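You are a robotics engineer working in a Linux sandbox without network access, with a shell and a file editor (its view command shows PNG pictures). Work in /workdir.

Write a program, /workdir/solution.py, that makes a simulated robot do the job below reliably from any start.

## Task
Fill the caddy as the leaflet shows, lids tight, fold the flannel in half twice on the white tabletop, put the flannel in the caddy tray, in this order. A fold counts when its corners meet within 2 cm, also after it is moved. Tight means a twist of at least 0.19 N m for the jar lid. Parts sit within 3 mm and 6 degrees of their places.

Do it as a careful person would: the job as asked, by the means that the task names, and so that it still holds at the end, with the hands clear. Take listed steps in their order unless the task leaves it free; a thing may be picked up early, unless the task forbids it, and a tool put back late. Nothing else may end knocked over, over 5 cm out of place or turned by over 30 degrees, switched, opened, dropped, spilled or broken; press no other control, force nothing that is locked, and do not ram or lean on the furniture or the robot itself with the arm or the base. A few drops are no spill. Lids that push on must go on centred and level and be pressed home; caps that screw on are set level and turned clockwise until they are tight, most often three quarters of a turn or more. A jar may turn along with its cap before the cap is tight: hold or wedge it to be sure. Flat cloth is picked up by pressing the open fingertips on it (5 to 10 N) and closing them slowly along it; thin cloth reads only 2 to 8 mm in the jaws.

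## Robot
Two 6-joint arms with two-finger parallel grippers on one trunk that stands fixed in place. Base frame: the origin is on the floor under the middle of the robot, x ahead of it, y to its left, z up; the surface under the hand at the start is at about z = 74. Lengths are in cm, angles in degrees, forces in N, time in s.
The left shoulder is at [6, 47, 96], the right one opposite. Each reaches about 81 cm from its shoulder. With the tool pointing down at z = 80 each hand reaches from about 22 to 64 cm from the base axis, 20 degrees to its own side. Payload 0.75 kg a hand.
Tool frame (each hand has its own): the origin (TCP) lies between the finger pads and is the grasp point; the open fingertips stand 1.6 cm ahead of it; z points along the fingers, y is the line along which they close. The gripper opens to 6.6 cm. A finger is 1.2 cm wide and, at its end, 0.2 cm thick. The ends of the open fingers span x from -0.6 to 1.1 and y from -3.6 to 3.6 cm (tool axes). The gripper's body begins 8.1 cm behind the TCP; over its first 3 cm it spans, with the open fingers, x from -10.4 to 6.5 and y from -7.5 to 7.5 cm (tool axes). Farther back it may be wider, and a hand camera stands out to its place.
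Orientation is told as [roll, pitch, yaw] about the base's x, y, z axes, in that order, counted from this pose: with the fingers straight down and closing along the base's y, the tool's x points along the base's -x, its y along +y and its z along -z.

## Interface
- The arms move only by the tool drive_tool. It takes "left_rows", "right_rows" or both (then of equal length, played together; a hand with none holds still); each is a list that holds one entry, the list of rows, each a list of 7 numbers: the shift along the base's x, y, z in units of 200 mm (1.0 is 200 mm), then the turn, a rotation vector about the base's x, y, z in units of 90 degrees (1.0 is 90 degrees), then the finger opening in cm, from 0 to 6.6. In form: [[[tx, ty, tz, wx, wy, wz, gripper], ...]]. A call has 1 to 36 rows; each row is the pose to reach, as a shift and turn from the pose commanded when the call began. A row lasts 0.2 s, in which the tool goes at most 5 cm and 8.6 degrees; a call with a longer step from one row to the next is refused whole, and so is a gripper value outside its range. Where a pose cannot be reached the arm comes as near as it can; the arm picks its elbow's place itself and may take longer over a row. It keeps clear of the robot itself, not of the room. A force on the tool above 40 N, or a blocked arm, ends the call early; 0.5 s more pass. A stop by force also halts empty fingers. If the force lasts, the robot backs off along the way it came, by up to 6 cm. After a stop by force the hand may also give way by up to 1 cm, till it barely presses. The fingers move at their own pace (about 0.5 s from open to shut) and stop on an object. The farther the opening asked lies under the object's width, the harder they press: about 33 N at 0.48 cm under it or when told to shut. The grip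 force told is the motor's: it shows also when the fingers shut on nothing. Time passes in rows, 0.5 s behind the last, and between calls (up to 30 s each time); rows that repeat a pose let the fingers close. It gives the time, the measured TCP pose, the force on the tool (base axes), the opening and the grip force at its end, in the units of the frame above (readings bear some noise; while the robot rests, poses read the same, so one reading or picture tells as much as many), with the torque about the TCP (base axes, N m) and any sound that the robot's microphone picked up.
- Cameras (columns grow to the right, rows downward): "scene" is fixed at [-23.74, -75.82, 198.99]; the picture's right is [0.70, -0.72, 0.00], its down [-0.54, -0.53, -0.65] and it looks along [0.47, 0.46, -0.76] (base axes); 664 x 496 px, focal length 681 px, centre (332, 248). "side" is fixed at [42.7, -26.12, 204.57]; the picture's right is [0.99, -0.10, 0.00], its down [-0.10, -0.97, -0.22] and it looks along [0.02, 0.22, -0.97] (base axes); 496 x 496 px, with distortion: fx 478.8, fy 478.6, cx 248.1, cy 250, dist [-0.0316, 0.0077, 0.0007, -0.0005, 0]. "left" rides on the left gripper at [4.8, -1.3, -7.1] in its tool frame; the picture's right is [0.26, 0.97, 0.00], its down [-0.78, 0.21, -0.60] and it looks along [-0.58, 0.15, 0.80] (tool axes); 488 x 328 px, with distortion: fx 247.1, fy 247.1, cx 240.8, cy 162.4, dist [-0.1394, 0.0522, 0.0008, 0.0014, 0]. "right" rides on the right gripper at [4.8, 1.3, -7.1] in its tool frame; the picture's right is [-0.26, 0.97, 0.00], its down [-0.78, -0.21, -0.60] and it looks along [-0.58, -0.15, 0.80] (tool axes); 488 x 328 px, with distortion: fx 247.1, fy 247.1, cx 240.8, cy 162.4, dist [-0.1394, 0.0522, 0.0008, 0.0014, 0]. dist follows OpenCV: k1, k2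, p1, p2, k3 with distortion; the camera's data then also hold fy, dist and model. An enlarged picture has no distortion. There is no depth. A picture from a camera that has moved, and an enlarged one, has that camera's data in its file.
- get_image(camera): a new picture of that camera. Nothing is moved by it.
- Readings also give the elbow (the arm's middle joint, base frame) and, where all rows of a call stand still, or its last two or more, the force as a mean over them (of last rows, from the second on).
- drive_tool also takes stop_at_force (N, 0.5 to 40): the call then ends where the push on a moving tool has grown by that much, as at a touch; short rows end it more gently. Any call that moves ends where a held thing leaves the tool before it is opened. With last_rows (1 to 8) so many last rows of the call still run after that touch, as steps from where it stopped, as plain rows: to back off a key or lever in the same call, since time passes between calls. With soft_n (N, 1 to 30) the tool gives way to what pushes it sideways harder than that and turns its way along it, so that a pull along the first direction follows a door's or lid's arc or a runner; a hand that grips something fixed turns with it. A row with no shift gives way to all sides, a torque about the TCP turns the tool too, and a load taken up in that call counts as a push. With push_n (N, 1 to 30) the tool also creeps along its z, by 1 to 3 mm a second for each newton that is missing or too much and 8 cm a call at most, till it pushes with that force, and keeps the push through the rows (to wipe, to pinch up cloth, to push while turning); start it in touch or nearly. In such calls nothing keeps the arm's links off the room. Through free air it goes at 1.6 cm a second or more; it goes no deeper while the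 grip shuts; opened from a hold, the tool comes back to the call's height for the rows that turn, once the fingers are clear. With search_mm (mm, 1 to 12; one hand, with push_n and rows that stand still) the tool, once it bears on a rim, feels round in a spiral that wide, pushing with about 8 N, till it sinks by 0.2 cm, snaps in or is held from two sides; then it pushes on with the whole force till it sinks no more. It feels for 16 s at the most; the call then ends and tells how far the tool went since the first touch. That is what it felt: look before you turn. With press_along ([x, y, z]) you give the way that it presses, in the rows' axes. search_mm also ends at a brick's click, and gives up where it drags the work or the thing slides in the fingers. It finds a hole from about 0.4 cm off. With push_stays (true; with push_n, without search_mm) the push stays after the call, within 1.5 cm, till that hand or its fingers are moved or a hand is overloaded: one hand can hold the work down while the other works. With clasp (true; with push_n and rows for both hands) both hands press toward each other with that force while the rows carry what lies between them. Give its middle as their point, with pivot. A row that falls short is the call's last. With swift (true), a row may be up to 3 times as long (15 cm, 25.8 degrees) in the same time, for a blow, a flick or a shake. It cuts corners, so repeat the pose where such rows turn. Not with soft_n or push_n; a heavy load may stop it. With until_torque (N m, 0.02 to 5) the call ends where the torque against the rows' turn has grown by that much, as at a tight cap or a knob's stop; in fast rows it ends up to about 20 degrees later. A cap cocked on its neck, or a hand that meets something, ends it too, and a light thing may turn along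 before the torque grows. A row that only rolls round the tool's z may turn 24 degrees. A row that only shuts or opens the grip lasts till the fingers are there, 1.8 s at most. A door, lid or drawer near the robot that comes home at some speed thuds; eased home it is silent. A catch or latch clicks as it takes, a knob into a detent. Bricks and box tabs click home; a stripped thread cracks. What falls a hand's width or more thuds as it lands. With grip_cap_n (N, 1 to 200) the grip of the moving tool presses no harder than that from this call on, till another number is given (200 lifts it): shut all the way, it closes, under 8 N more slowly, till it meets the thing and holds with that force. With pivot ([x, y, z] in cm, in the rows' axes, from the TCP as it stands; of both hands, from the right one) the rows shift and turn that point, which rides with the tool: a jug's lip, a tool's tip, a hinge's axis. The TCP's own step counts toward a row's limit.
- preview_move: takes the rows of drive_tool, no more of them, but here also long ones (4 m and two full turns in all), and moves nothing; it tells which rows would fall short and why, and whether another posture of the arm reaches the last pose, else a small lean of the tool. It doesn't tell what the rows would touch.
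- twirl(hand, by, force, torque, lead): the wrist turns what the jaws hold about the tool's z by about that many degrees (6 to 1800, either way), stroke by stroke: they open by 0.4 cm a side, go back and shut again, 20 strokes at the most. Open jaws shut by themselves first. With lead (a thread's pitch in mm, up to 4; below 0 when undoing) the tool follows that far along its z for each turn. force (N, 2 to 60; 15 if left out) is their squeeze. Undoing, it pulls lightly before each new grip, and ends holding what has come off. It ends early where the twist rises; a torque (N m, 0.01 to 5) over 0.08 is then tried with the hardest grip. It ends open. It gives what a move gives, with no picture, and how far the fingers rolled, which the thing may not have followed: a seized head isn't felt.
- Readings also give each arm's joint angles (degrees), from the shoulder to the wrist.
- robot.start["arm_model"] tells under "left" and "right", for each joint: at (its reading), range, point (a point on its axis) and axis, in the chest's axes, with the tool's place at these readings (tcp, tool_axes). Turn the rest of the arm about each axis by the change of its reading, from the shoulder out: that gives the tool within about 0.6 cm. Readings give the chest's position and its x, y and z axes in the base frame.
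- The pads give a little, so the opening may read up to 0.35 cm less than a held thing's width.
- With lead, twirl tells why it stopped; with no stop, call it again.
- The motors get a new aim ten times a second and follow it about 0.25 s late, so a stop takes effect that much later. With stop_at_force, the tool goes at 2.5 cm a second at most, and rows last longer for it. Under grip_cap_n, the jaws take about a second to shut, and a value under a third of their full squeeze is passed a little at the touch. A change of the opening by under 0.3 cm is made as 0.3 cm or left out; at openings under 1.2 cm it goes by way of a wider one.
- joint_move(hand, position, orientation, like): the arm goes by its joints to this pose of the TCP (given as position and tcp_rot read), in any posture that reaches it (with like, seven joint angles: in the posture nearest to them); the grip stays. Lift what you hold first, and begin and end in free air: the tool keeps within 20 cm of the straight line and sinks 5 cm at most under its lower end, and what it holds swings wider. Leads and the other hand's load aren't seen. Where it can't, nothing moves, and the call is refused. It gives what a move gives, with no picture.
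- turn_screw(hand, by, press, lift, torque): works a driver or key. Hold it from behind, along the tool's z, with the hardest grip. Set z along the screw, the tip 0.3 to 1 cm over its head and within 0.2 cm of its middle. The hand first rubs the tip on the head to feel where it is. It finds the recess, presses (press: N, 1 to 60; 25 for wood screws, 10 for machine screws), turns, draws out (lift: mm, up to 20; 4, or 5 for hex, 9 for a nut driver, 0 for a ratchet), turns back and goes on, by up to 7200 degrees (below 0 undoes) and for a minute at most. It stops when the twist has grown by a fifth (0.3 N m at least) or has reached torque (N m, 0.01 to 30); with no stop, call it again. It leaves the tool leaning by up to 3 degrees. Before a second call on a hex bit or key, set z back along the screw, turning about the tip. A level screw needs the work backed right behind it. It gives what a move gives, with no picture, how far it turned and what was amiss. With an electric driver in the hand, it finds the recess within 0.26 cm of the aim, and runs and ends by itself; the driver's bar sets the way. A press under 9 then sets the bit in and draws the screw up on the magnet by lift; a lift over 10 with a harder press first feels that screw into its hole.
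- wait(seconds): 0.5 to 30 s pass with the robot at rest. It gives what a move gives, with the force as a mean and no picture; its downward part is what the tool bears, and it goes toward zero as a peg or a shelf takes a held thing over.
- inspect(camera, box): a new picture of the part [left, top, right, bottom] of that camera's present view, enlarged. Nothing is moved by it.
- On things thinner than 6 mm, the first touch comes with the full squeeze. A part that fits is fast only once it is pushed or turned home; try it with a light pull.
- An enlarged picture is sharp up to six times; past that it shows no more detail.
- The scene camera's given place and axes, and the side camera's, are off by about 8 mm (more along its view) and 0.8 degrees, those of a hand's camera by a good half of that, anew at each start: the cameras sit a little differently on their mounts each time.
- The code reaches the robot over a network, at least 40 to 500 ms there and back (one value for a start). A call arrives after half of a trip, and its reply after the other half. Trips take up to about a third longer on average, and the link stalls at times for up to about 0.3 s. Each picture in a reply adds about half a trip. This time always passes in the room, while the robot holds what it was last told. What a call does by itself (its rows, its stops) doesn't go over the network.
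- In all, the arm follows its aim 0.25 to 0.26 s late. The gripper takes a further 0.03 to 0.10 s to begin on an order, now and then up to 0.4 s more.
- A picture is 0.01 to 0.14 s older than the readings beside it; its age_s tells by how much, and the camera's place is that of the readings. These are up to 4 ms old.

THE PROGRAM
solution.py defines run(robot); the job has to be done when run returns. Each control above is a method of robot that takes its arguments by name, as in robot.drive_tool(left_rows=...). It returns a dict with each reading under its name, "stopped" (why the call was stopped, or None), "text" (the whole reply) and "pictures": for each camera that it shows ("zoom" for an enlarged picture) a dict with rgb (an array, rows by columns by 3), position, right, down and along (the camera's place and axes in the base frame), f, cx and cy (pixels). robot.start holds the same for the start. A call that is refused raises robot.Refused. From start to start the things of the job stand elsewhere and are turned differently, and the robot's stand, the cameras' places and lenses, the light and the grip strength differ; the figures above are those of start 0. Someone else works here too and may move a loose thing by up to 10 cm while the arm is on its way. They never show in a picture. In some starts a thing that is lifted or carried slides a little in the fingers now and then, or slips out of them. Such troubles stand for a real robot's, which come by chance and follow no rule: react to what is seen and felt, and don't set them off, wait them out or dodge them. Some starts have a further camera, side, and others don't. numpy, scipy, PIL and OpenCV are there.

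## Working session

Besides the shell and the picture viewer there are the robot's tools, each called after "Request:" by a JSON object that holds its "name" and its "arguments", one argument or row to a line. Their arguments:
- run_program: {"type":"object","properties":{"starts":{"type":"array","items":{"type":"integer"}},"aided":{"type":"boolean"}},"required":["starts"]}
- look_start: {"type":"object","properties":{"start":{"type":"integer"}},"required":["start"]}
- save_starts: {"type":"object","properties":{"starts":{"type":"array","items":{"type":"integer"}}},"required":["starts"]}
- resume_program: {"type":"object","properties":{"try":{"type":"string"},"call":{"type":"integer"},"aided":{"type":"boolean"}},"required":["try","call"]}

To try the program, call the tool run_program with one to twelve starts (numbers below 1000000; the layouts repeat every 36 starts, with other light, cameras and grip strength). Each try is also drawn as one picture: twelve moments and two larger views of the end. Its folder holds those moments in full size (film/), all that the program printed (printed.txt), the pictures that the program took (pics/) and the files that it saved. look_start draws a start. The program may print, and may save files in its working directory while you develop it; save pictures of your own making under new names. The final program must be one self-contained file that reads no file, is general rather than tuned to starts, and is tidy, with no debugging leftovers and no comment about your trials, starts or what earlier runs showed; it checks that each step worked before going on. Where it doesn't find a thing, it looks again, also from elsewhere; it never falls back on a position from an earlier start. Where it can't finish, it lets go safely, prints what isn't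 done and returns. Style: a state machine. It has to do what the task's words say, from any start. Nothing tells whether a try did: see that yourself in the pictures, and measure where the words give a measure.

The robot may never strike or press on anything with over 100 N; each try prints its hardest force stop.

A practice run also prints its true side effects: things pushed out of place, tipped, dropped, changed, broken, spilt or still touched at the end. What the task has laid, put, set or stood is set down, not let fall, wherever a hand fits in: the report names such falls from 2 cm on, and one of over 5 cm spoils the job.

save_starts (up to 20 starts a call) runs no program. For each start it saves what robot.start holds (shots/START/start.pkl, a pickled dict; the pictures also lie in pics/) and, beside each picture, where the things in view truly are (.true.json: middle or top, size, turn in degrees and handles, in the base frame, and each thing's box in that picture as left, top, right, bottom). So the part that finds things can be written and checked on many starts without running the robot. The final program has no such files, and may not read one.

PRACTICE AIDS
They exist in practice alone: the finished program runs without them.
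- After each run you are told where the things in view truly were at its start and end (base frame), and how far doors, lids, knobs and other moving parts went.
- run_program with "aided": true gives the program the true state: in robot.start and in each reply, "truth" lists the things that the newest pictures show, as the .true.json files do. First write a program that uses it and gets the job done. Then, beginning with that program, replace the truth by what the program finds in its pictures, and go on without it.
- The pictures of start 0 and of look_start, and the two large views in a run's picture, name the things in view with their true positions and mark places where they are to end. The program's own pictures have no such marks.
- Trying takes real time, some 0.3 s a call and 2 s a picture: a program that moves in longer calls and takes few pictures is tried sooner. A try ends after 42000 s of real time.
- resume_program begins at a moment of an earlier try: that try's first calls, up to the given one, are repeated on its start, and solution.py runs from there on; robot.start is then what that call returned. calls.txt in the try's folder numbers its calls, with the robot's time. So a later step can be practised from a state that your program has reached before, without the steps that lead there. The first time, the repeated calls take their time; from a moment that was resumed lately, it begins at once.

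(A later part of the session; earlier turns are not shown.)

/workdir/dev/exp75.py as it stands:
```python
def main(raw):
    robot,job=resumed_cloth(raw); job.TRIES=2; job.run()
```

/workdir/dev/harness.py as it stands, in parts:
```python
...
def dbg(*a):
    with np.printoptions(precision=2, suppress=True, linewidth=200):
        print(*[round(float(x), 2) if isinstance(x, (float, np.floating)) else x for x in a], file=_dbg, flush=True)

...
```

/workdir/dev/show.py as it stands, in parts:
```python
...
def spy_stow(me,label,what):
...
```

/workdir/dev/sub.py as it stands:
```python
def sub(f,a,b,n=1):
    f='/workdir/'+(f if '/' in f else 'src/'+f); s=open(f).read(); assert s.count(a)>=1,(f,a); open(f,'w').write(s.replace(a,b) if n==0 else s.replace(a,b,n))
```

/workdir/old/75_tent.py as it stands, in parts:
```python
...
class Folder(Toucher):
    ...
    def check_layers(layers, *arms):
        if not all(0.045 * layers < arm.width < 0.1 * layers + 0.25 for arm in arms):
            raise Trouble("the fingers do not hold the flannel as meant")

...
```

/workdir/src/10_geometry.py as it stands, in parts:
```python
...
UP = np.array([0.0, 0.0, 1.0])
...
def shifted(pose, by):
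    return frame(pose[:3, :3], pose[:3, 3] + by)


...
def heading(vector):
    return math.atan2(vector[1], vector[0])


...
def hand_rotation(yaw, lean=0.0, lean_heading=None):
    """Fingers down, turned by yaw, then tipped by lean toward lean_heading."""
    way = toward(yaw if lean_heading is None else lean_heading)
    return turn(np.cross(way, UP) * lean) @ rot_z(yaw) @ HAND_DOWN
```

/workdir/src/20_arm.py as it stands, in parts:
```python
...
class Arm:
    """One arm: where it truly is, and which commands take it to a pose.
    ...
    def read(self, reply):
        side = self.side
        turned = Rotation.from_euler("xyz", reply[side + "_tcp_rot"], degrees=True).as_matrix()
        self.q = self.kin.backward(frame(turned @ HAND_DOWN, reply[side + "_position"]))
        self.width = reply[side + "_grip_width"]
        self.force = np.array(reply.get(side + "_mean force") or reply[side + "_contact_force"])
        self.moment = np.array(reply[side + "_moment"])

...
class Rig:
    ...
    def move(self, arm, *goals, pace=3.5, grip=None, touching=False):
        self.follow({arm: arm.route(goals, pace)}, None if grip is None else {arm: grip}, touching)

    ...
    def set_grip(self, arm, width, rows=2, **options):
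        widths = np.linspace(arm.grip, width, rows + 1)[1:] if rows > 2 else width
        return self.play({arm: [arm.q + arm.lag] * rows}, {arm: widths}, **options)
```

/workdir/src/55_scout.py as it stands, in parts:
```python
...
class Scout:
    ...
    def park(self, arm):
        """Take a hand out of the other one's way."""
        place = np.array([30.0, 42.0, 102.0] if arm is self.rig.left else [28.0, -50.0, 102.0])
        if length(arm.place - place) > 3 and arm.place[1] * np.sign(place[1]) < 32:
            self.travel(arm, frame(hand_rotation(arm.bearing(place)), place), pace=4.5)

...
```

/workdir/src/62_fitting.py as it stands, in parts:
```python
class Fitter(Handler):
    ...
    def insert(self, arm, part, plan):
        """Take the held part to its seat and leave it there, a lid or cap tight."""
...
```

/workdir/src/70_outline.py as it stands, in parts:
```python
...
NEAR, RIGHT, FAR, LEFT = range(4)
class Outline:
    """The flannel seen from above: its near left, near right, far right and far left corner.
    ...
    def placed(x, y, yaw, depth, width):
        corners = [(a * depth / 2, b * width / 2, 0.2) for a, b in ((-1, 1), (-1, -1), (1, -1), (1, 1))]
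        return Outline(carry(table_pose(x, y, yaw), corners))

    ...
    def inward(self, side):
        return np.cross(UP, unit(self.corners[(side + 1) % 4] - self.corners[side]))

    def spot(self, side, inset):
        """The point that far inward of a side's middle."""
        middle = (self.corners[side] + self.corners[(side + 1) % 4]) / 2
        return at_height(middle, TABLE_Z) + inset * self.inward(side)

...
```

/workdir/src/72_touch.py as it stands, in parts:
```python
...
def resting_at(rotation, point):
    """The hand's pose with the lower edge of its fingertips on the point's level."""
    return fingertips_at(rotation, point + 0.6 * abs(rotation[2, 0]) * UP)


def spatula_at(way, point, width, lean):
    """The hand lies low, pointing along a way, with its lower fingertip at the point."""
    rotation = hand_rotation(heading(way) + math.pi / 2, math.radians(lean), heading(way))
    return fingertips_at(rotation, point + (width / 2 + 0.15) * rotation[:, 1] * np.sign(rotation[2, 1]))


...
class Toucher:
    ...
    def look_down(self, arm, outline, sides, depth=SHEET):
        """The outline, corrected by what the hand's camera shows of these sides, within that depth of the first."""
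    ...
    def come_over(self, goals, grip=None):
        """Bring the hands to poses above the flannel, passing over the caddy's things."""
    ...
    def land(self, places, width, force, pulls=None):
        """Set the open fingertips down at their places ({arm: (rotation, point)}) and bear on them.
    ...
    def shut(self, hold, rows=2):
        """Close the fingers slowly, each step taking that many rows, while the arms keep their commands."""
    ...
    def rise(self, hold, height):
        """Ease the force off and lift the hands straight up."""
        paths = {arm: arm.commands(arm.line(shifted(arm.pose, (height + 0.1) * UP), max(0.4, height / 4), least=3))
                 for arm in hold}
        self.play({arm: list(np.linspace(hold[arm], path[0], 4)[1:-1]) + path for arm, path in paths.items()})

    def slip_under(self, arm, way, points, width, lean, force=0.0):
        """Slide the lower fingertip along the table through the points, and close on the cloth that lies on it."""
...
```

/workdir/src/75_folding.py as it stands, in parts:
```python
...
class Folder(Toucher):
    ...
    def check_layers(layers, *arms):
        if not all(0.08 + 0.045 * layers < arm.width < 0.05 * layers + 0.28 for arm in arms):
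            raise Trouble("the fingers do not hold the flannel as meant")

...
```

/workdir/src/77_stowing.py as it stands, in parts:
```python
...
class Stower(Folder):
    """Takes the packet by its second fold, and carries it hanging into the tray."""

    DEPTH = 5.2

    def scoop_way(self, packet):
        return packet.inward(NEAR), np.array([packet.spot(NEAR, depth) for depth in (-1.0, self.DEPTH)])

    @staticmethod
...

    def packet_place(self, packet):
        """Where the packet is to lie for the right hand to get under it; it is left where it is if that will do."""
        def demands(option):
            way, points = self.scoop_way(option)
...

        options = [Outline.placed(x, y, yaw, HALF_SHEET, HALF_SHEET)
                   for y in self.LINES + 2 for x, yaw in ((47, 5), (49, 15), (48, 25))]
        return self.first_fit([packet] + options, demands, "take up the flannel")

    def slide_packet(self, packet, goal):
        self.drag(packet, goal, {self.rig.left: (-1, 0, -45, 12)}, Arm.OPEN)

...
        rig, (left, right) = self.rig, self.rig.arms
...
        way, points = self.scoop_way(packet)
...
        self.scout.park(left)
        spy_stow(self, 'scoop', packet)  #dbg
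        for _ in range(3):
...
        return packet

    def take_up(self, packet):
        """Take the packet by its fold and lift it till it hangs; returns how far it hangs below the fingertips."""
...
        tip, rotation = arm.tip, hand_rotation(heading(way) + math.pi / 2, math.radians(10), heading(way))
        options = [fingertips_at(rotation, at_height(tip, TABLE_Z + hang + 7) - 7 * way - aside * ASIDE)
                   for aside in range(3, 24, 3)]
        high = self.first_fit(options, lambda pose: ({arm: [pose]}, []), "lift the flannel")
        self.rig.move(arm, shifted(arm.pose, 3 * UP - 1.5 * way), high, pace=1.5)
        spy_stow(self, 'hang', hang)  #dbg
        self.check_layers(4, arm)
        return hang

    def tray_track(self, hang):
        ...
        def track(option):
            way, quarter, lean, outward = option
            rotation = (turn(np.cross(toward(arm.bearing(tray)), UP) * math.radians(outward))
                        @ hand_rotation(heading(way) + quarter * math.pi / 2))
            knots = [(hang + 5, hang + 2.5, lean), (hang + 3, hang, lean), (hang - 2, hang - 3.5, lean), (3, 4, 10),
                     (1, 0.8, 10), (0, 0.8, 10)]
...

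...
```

View /workdir/view/m.png

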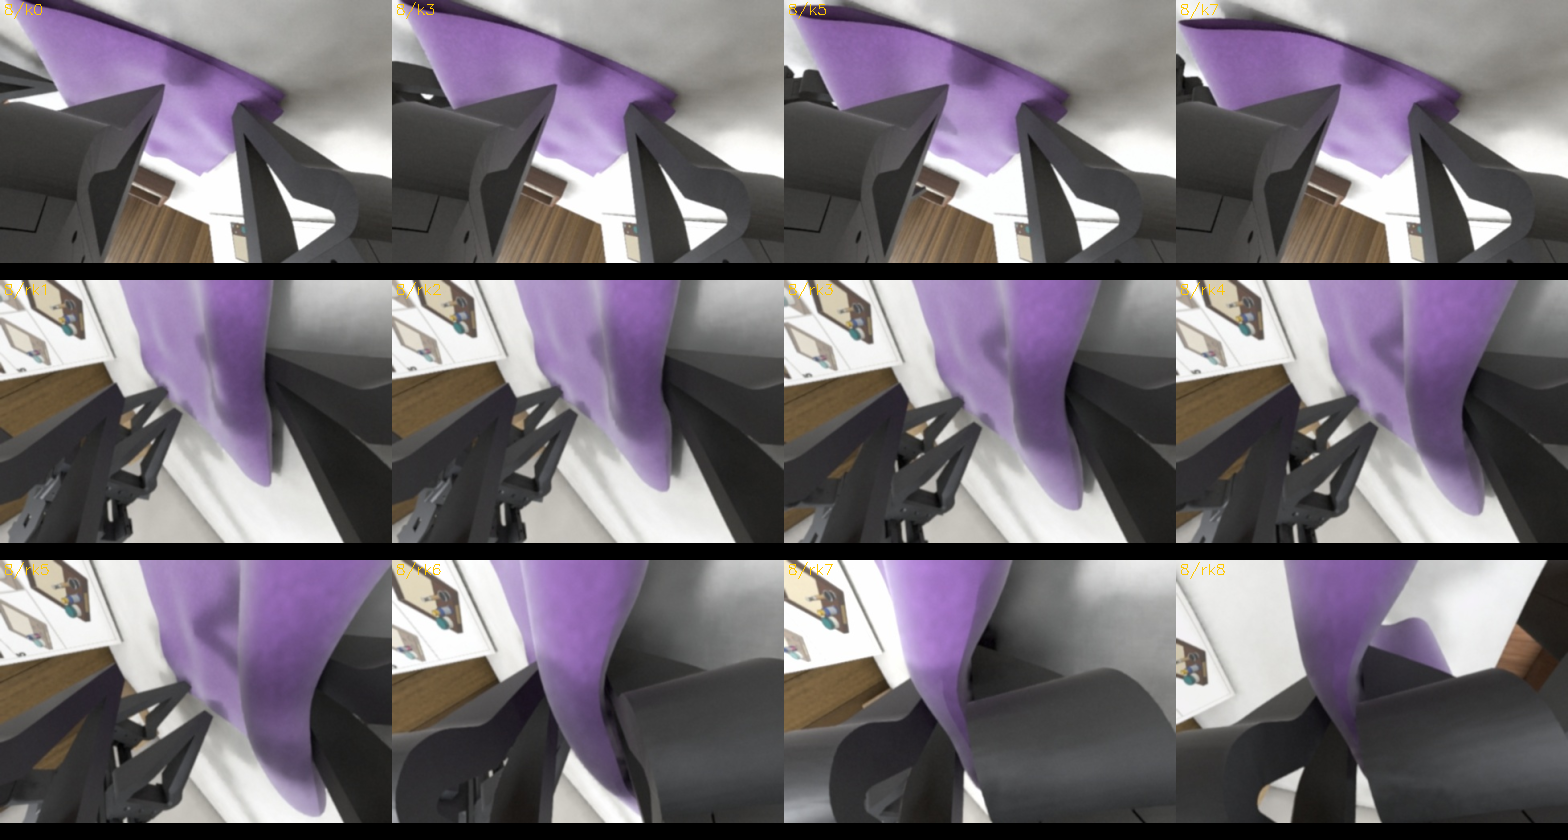

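```bash
cd /workdir && python3 - <<'E'
s=open('src/77_stowing.py').read()
a=s.index('    DEPTH = 4.5'); b=s.index('        options = [Outline.placed(x, y, yaw')
s=s[:a]+'''    DEPTH = 5.2

    def scoop_way(self, packet):
        return packet.inward(NEAR), np.array([packet.spot(NEAR, depth) for depth in (-1.0, self.DEPTH)])

    @staticmethod
    def holding_place(packet):
        """How and where the left hand holds the packet down while the right one gets under it."""
        way, across = packet.inward(NEAR), packet.inward(LEFT)
        return (hand_rotation(heading(across), math.radians(30), heading(across - 0.6 * way)),
                packet.spot(LEFT, 2.4) + 3.0 * way + 0.4 * UP)

    def packet_place(self, packet):
        """Where the packet is to lie for the right hand to get under it; it is left where it is if that will do."""
        def demands(option):
            way, points = self.scoop_way(option)
            return ({self.rig.left: [resting_at(*self.holding_place(option))],
                     self.rig.right: [spatula_at(way, point, Arm.OPEN, 54) for point in points]}, option.border)

'''+s[b:]
a=s.index('    def take_up'); b=s.index('        tip, rotation = arm.tip')
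s=s[:a]+'''    def clamp_fold(self, packet):
        """Get the right hand's finger under the fold, and close until all four layers are held."""
        rig, (left, right) = self.rig, self.rig.arms
        way, across = packet.inward(NEAR), packet.inward(LEFT)
        self.come_over({left: shifted(resting_at(*self.holding_place(packet)), 14 * UP + way - 4 * across),
                        right: spatula_at(way, packet.spot(NEAR, 1.0) + 14 * UP, 5.0, 24)}, 5.0)
        packet = self.look_down(right, packet, (NEAR, LEFT))
        way, points = self.scoop_way(packet)
        rig.move(right, spatula_at(way, points[0] + 8 * UP, Arm.OPEN, 48), grip=Arm.OPEN)
        hold, _ = self.land({left: self.holding_place(packet)}, 4.0, 3.0)
        self.slip_under(right, way, points, Arm.OPEN, 54)
        self.rise(hold, 5.0)
        self.scout.park(left)
        spy_stow(self, 'scoop', packet)  #dbg
        for _ in range(3):
            if right.width > 0.46:
                rig.set_grip(right, 1.3, 4)
                self.shut({right: right.q + right.lag}, 1)
                rig.move(right, shifted(right.pose, 0.6 * UP - 0.6 * way), pace=1.0)
                dbg('AGAIN', right.width)  #dbg
        self.check_layers(4, right)
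        return packet

    def take_up(self, packet):
        """Take the packet by its fold and lift it till it hangs; returns how far it hangs below the fingertips."""
        arm, packet = self.rig.right, self.clamp_fold(packet)
        way, hang = packet.inward(NEAR), packet.depth - self.DEPTH + 0.6
'''+s[b:]
s=s.replace('(hang - 8.6)','(hang - 8.1)')
open('src/77_stowing.py','w').write(s)
import sys; sys.path.insert(0,'dev')
from sub import sub
sub('75_folding.py','0.045 * layers < arm.width < 0.1 * layers + 0.25','0.08 + 0.045 * layers < arm.width < 0.05 * layers + 0.28')
E
grep -h "PINCH1" runs/10[2-9]*/debug.txt runs/09*/debug.txt | tr '\n' ' '; echo; dev/mk2.sh dev/rs.py dev/exp75.py; python3 dev/tq17.py 2>&1 | grep -v HANDS | cut -c1-150 | awk 'NR%3==0'
```

```text
PINCH1 0.2 0.18 PINCH1 0.21 0.2 PINCH1 0.19 0.21 PINCH1 0.22 0.22 PINCH1 0.22 0.2 PINCH1 0.22 0.22 PINCH1 0.23 0.21 PINCH1 0.19 0.24 PINCH1 0.2 0.2 PINCH1 0.22 0.21 PINCH1 0.2 0.2 PINCH1 0.24 0.22 PINCH1 0.23 0.23 PINCH1 0.19 0.22 PINCH1 0.2 0.21 PINCH1 0.22 0.22 PINCH1 0.22 0.22 PINCH1 0.21 0.21 PINCH1 0.2 0.2 PINCH1 0.25 0.25 PINCH1 0.2 0.2 PINCH1 0.22 0.22 PINCH1 0.21 0.21 PINCH1 0.19 0.19 PINCH1 0.22 0.23 PINCH1 0.2 0.22 PINCH1 0.26 0.26 PINCH1 0.22 0.2 PINCH1 0.22 0.22 PINCH1 0.23 0.25 PINCH1 0.22 0.22 PINCH1 0.22 0.22 PINCH1 0.21 0.21 PINCH1 0.19 0.22 PINCH1 0.21 0.21 PINCH1 0.22 0.24 PINCH1 0.22 0.26 PINCH1 0.22 0.22 PINCH1 0.2 0.22 
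ok
 2 B 5.0 E 49.5 P stay [[(0,0),(0,0)],[(25,0),(0,0)]] body/obst/room [-2.1  0.8 -1.9]
 5 B 5.0 E 49.5 P stay [[(0,0),(0,0,0.65)],[(25,0),(25,0)]] body/obst/room [-1.9  1.4 -1.8]
 8 B 2.0 E 51.0 P stay [[(0,0),(0,0)],[(50,0),(0,0)]] body/obst/room [-1.9  0.8 -0.7]
11 B 0.0 E 51.0 P stay [[(0,0),(0,0)],[(50,10),(0,0)]] body/obst/room [-1.8  1.5 -0.7]
14 B 9.0 E 46.5 P [47.  3.  5.] [[(0,0),(0,0,0.65)],[(25,0),(25,10,0.65)],[(0,0)]] body/obst/room [-2.3  1.2 -1.8]
17 B 0.0 E 51.0 P stay [[(0,0),(0,0)],[(50,10),(0,0)]] body/obst/room [-1.8  1.5 -0.7]
20 B 0.0 E 51.0 P stay [[(0,0),(0,0)],[(50,10),(0,0)]] body/obst/room [-1.8  1.2 -0.7]
23 B 2.0 E 51.0 P stay [[(0,0),(0,0,0.65)],[(50,0),(0,0)]] body/obst/room [-2.1  1.6 -0.7]
26 B 0.0 E 51.0 P stay [[(0,0),(0,0)],[(50,10),(0,0)]] body/obst/room [-1.8  1.4 -0.7]
29 B 2.0 E 51.0 P stay [[(0,0),(50,0)],[(50,0),(0,0)]] body/obst/room [-2.1  0.9 -0.7]
32 B 4.0 E 49.5 P stay [[(0,0),(0,0)],[(25,0),(0,0)]] body/obst/room [-1.9  0.7 -1.9]
35 B 3.0 E 51.0 P stay [[(0,0),(50,0,0.65)],[(25,0),(90,0)]] body/obst/room [-1.5  1.2 -1.8]
```

```bash
cd /workdir && ls && ls src dev | head -150 && wc -l src/*.py
```

```text
__pycache__
cache
dev
old
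pics
runs
shots
solution.py
src
start0
view
dev:
calib0.py
calls.py
cl0.py
cl1.py
cl10.py
cl11.py
cl12.py
cl13.py
cl14.py
cl15.py
cl16.py
cl17.py
cl18.py
cl19.py
cl2.py
cl3.py
cl4.py
cl5.py
cl6.py
cl7.py
cl8.py
cl9.py
common.py
cs.sh
dr.sh
dry.py
exp1.py
exp10.py
exp11.py
exp12.py
exp13.py
exp14.py
exp15.py
exp16.py
exp17.py
exp18.py
exp19.py
exp2.py
exp20.py
exp21.py
exp22.py
exp23.py
exp24.py
exp25.py
exp26.py
exp27.py
exp28.py
exp29.py
exp3.py
exp30.py
exp31.py
exp32.py
exp33.py
exp34.py
exp35.py
exp36.py
exp37.py
exp38.py
exp39.py
exp4.py
exp40.py
exp41.py
exp42.py
exp43.py
exp44.py
exp45.py
exp46.py
exp47.py
exp48.py
exp49.py
exp5.py
exp50.py
exp51.py
exp52.py
exp53.py
exp54.py
exp55.py
exp56.py
exp57.py
exp58.py
exp59.py
exp6.py
exp60.py
exp61.py
exp62.py
exp63.py
exp64.py
exp65.py
exp66.py
exp67.py
exp68.py
exp69.py
exp7.py
exp70.py
exp71.py
exp72.py
exp73.py
exp74.py
exp75.py
exp76.py
exp77.py
exp78.py
exp79.py
exp8.py
exp9.py
exp_base.py
f2.py
f2.sh
f3.py
f4.py
f5.py
grid.sh
harness.py
kin0.py
l.sh
lay.py
lib.py
mk.sh
mk2.sh
mock.py
mont.py
pm.sh
pnp0.py
rect.py
roll.py
row.sh
rs.py
show.py
sub.py
sum.sh
t1.py
t10.py
t2.py
t3.py
t4.py
t5.py
t6.py
t7.py
t8.py
t9.py
tail.py
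tc1.py
tf.py
tf2.py
tl1.py
tl2.py
tp.py
tq.py
tq10.py
    16 src/00_head.py
    92 src/10_geometry.py
    48 src/15_kinematics.py
   245 src/20_arm.py
   225 src/30_view.py
   114 src/35_caddy.py
   123 src/37_parts.py
   121 src/40_eyes.py
   109 src/50_bench.py
   117 src/55_scout.py
   165 src/60_handling.py
   127 src/62_fitting.py
    95 src/70_outline.py
   232 src/72_touch.py
   179 src/75_folding.py
   118 src/77_stowing.py
   169 src/90_job.py
  2295 total
```

```bash
cd /workdir && cat src/77_stowing.py && cat dev/exp75.py && cat dev/rs.py && cat dev/mk2.sh
```

```text
# ---------------------------------------------------------------- putting the flannel into the tray

class Stower(Folder):
    """Takes the packet by its second fold, and carries it hanging into the tray."""

    DEPTH = 5.2

    def scoop_way(self, packet):
        return packet.inward(NEAR), np.array([packet.spot(NEAR, depth) for depth in (-1.0, self.DEPTH)])

    @staticmethod
    def holding_place(packet):
        """How and where the left hand holds the packet down while the right one gets under it."""
        way, across = packet.inward(NEAR), packet.inward(LEFT)
        return (hand_rotation(heading(across), math.radians(30), heading(across - 0.6 * way)),
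                packet.spot(LEFT, 2.4) + 3.0 * way + 0.4 * UP)

    def packet_place(self, packet):
        """Where the packet is to lie for the right hand to get under it; it is left where it is if that will do."""
        def demands(option):
            way, points = self.scoop_way(option)
            return ({self.rig.left: [resting_at(*self.holding_place(option))],
                     self.rig.right: [spatula_at(way, point, Arm.OPEN, 54) for point in points]}, option.border)

        options = [Outline.placed(x, y, yaw, HALF_SHEET, HALF_SHEET)
                   for y in self.LINES + 2 for x, yaw in ((47, 5), (49, 15), (48, 25))]
        return self.first_fit([packet] + options, demands, "take up the flannel")

    def slide_packet(self, packet, goal):
        self.drag(packet, goal, {self.rig.left: (-1, 0, -45, 12)}, Arm.OPEN)

    def clamp_fold(self, packet):
        """Get the right hand's finger under the fold, and close until all four layers are held."""
        rig, (left, right) = self.rig, self.rig.arms
        way, across = packet.inward(NEAR), packet.inward(LEFT)
        self.come_over({left: shifted(resting_at(*self.holding_place(packet)), 14 * UP + way - 4 * across),
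                        right: spatula_at(way, packet.spot(NEAR, 1.0) + 14 * UP, 5.0, 24)}, 5.0)
        packet = self.look_down(right, packet, (NEAR, LEFT))
        way, points = self.scoop_way(packet)
        rig.move(right, spatula_at(way, points[0] + 8 * UP, Arm.OPEN, 48), grip=Arm.OPEN)
        hold, _ = self.land({left: self.holding_place(packet)}, 4.0, 3.0)
        self.slip_under(right, way, points, Arm.OPEN, 54)
        self.rise(hold, 5.0)
        self.scout.park(left)
        spy_stow(self, 'scoop', packet)  #dbg
        for _ in range(3):
            if right.width > 0.46:
                rig.set_grip(right, 1.3, 4)
                self.shut({right: right.q + right.lag}, 1)
                rig.move(right, shifted(right.pose, 0.6 * UP - 0.6 * way), pace=1.0)
                dbg('AGAIN', right.width)  #dbg
        self.check_layers(4, right)
        return packet

    def take_up(self, packet):
        """Take the packet by its fold and lift it till it hangs; returns how far it hangs below the fingertips."""
        arm, packet = self.rig.right, self.clamp_fold(packet)
        way, hang = packet.inward(NEAR), packet.depth - self.DEPTH + 0.6
        tip, rotation = arm.tip, hand_rotation(heading(way) + math.pi / 2, math.radians(10), heading(way))
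        options = [fingertips_at(rotation, at_height(tip, TABLE_Z + hang + 7) - 7 * way - aside * ASIDE)
                   for aside in range(3, 24, 3)]
        high = self.first_fit(options, lambda pose: ({arm: [pose]}, []), "lift the flannel")
        self.rig.move(arm, shifted(arm.pose, 3 * UP - 1.5 * way), high, pace=1.5)
        spy_stow(self, 'hang', hang)  #dbg
        self.check_layers(4, arm)
        return hang

    def tray_track(self, hang):
        """The way along which the packet is drawn into the tray, and the hand's poses."""
        arm, caddy = self.rig.right, self.eyes.caddy
        tray = carry(caddy, [*TRAY_MIDDLE, CADDY_FLOOR + 0.2])

        def track(option):
            way, quarter, lean, outward = option
            rotation = (turn(np.cross(toward(arm.bearing(tray)), UP) * math.radians(outward))
                        @ hand_rotation(heading(way) + quarter * math.pi / 2))
            knots = [(hang + 5, hang + 2.5, lean), (hang + 3, hang, lean), (hang - 2, hang - 3.5, lean), (3, 4, 10),
                     (1, 0.8, 10), (0, 0.8, 10)]
            return lay_track(rotation, tray + (hang - 8.1) * way, way, knots, (3, 6, 6, 4, 1))

        def effort(option):
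            roll = abs(arm.joints_for(track(option)[-1])[5] - arm.q[5])
            return option[2] / 10 + option[3] / 6 + roll / 3 + 2 * abs(option[0] @ caddy[:3, 1]) + 2.5 * option[1]

        options = itertools.product((caddy[:3, 0], -caddy[:3, 0], -caddy[:3, 1]), (1, -1), (10, 22), (0, 8, 16, 24))
        option = self.first_fit(sorted(options, key=effort), lambda option: (
            {arm: track(option)[::-3] + [track(option)[0], shifted(track(option)[-1], 2.1 * option[0] + 0.6 * UP)]}, []),
            "lay the flannel into the tray", self.MARGINS[1:])
        dbg('TRAY', option[0] @ caddy[:3, :2], option[1:])  #dbg
        return option[0], track(option)

    def look_past_cloth(self):
        view = self.eyes.look("right")
        view.clear[cv2.dilate((view.material("purple") > 0.5).astype(np.uint8), np.ones((9, 9), np.uint8)) > 0] = 0
        return view

    def stow(self, packet):
        """Carry the packet into the tray, wherever the caddy now stands. Returns where it should lie."""
        arm = self.rig.right
        hang = self.take_up(packet)
        self.scout.find_caddy(self.look_past_cloth, 45)
        way, track = self.tray_track(hang)
        self.scout.travel(arm, shifted(track[0], 3 * UP), Scout.TRAVEL_Z + hang, pace=2.5)
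        self.check_layers(4, arm)
        self.lay({arm: track}, way)
        spy_stow(self, 'tray', way)  #dbg
        x, y, _ = carry(self.eyes.caddy, [*TRAY_MIDDLE, 0.0])
        return Outline.placed(x, y, math.degrees(heading(-way)), HALF_SHEET, HALF_SHEET)

    def tuck_in(self, packet):
        """Slide a packet that lies partly on the tray's rim to the tray's middle. Returns where it should lie."""
        caddy = self.eyes.caddy
        yaw = heading(packet.forward)
        yaw -= wrap(4 * (yaw - heading(caddy[:3, 0]))) / 4
        goal = Outline.placed(*carry(caddy, [*TRAY_MIDDLE, 0.0])[:2], math.degrees(yaw), HALF_SHEET, HALF_SHEET)
        lead = 3.0 * unit(carry(inverse(packet.pose), goal.middle))
        self.drag(packet, goal, {self.rig.right: (*lead[:2], math.degrees(heading(lead)) % 180 - 90, 0)}, Arm.OPEN)
        return goal
def main(raw):
    robot,job=resumed_cloth(raw); job.TRIES=2; job.run()
def resumed_cloth(raw):
    """finds the run and call that this resume starts from, and restores the job from its log"""
    import glob,re
    want=np.array(raw.start['right_position']+raw.start['left_position']); best=(9,)
    for run in open('/workdir/cache/sources').read().split():
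        for d in glob.glob('/workdir/runs/%s'%run):
            f=open(d+'/log.pkl','rb'); last=None
            try:
                while True:
                    k,name,_,e=_pk.load(f); last=e if 'right_position' in e else last
                    best=min(best,(length(np.array(last['right_position']+last['left_position'])-want)+abs(last['t']-raw.start['t'])/300,-k,d.split('/')[-1]))
            except EOFError: pass
    _,n,run=best; n=-n; robot,job=resumed_job(raw,run); job.to_do=[]; job.bench.seated=list(PARTS); job.eyes.look('scene'); c=robot.truth['caddy']
    if length(job.eyes.caddy[:2,3]-c['centre'][:2])>1.5: job.eyes.caddy=table_pose(*c['centre'][:2],c['yaw'])
    for l in open('/workdir/runs/%s/debug.txt'%run):
        if l.startswith('SEEN'):
            w=l.replace('[',' ').replace(']',' ').split()
            if int(w[1])<=n+1: job.folds=int(w[2]); job.flannel=Outline.placed(*map(float,w[3:6]),SHEET/(1+(job.folds>0)),SHEET/(1+(job.folds>1))); job.drags=int(job.folds==1 and abs(float(w[5]))>45)
    dbg('FROM',run,n,best[0]); return robot,job
#!/bin/bash
cd /workdir; rm -f cache/count; cat src/*.py dev/harness.py dev/calib0.py dev/show.py "$@" > solution.py; python3 -m py_compile solution.py && echo ok
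```

Request:
{"name": "resume_program", "arguments": {
  "try": "102_start10",
  "call": 513,
  "aided": true
}}

```text
start 10: the program ran to its end; ended at 1054 s after 68 calls; force stops 0; side effects: none; picture: runs/124_start10/film.png
truly, at the start (base frame, cm): caddy middle [38.7, -30.5, 75.5], turned -14.0 degrees; soaking jar middle [33.0, 36.6, 76.8], turned 60.0 degrees; ring sieve middle [40.9, 34.5, 76.3], turned 175.0 degrees; silver wash bottle middle [54.9, 27.6, 78.5], turned 88.0 degrees; eye loupe middle [36.2, 23.9, 76.2], turned 107.0 degrees; ring brush middle [39.6, 40.6, 78.5], turned -98.0 degrees; jar lid middle [48.7, 43.5, 74.7], turned 162.0 degrees; bottle cap middle [29.2, 25.9, 75.0], turned 165.0 degrees; flannel middle [48.2, 4.5, 74.2], its own corners [[31.9, 17.2, 74.1], [34.9, -11.2, 74.3], [64.5, -8.3, 74.1], [61.6, 20.2, 74.1]], 96% lying open; white tabletop top [56.2, 7.5, 74.0], turned -90.0 degrees; caddy tray top [39.8, -26.1, 74.8], turned -14.0 degrees
truly, at the end (base frame, cm): caddy middle [37.7, -29.9, 75.5], turned -11.0 degrees; soaking jar middle [29.6, -38.6, 77.6], turned 134.0 degrees; silver wash bottle middle [36.2, -41.8, 79.3], turned 18.0 degrees; eye loupe middle [42.7, -43.0, 77.0], turned 110.0 degrees; ring brush middle [40.3, -37.5, 79.4], turned 4.0 degrees; jar lid middle [29.6, -38.6, 80.0], turned -173.0 degrees; bottle cap middle [36.2, -41.8, 83.4], turned -93.0 degrees; flannel middle [35.7, -24.7, 75.5], its own corners [[41.0, -32.5, 74.9], [40.2, -33.2, 76.0], [40.4, -33.2, 75.7], [41.5, -32.7, 75.0]], 25% lying open; white tabletop top [56.2, 7.5, 74.0], turned -90.0 degrees; caddy tray top [38.5, -25.4, 74.8], turned -11.0 degrees
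done
```

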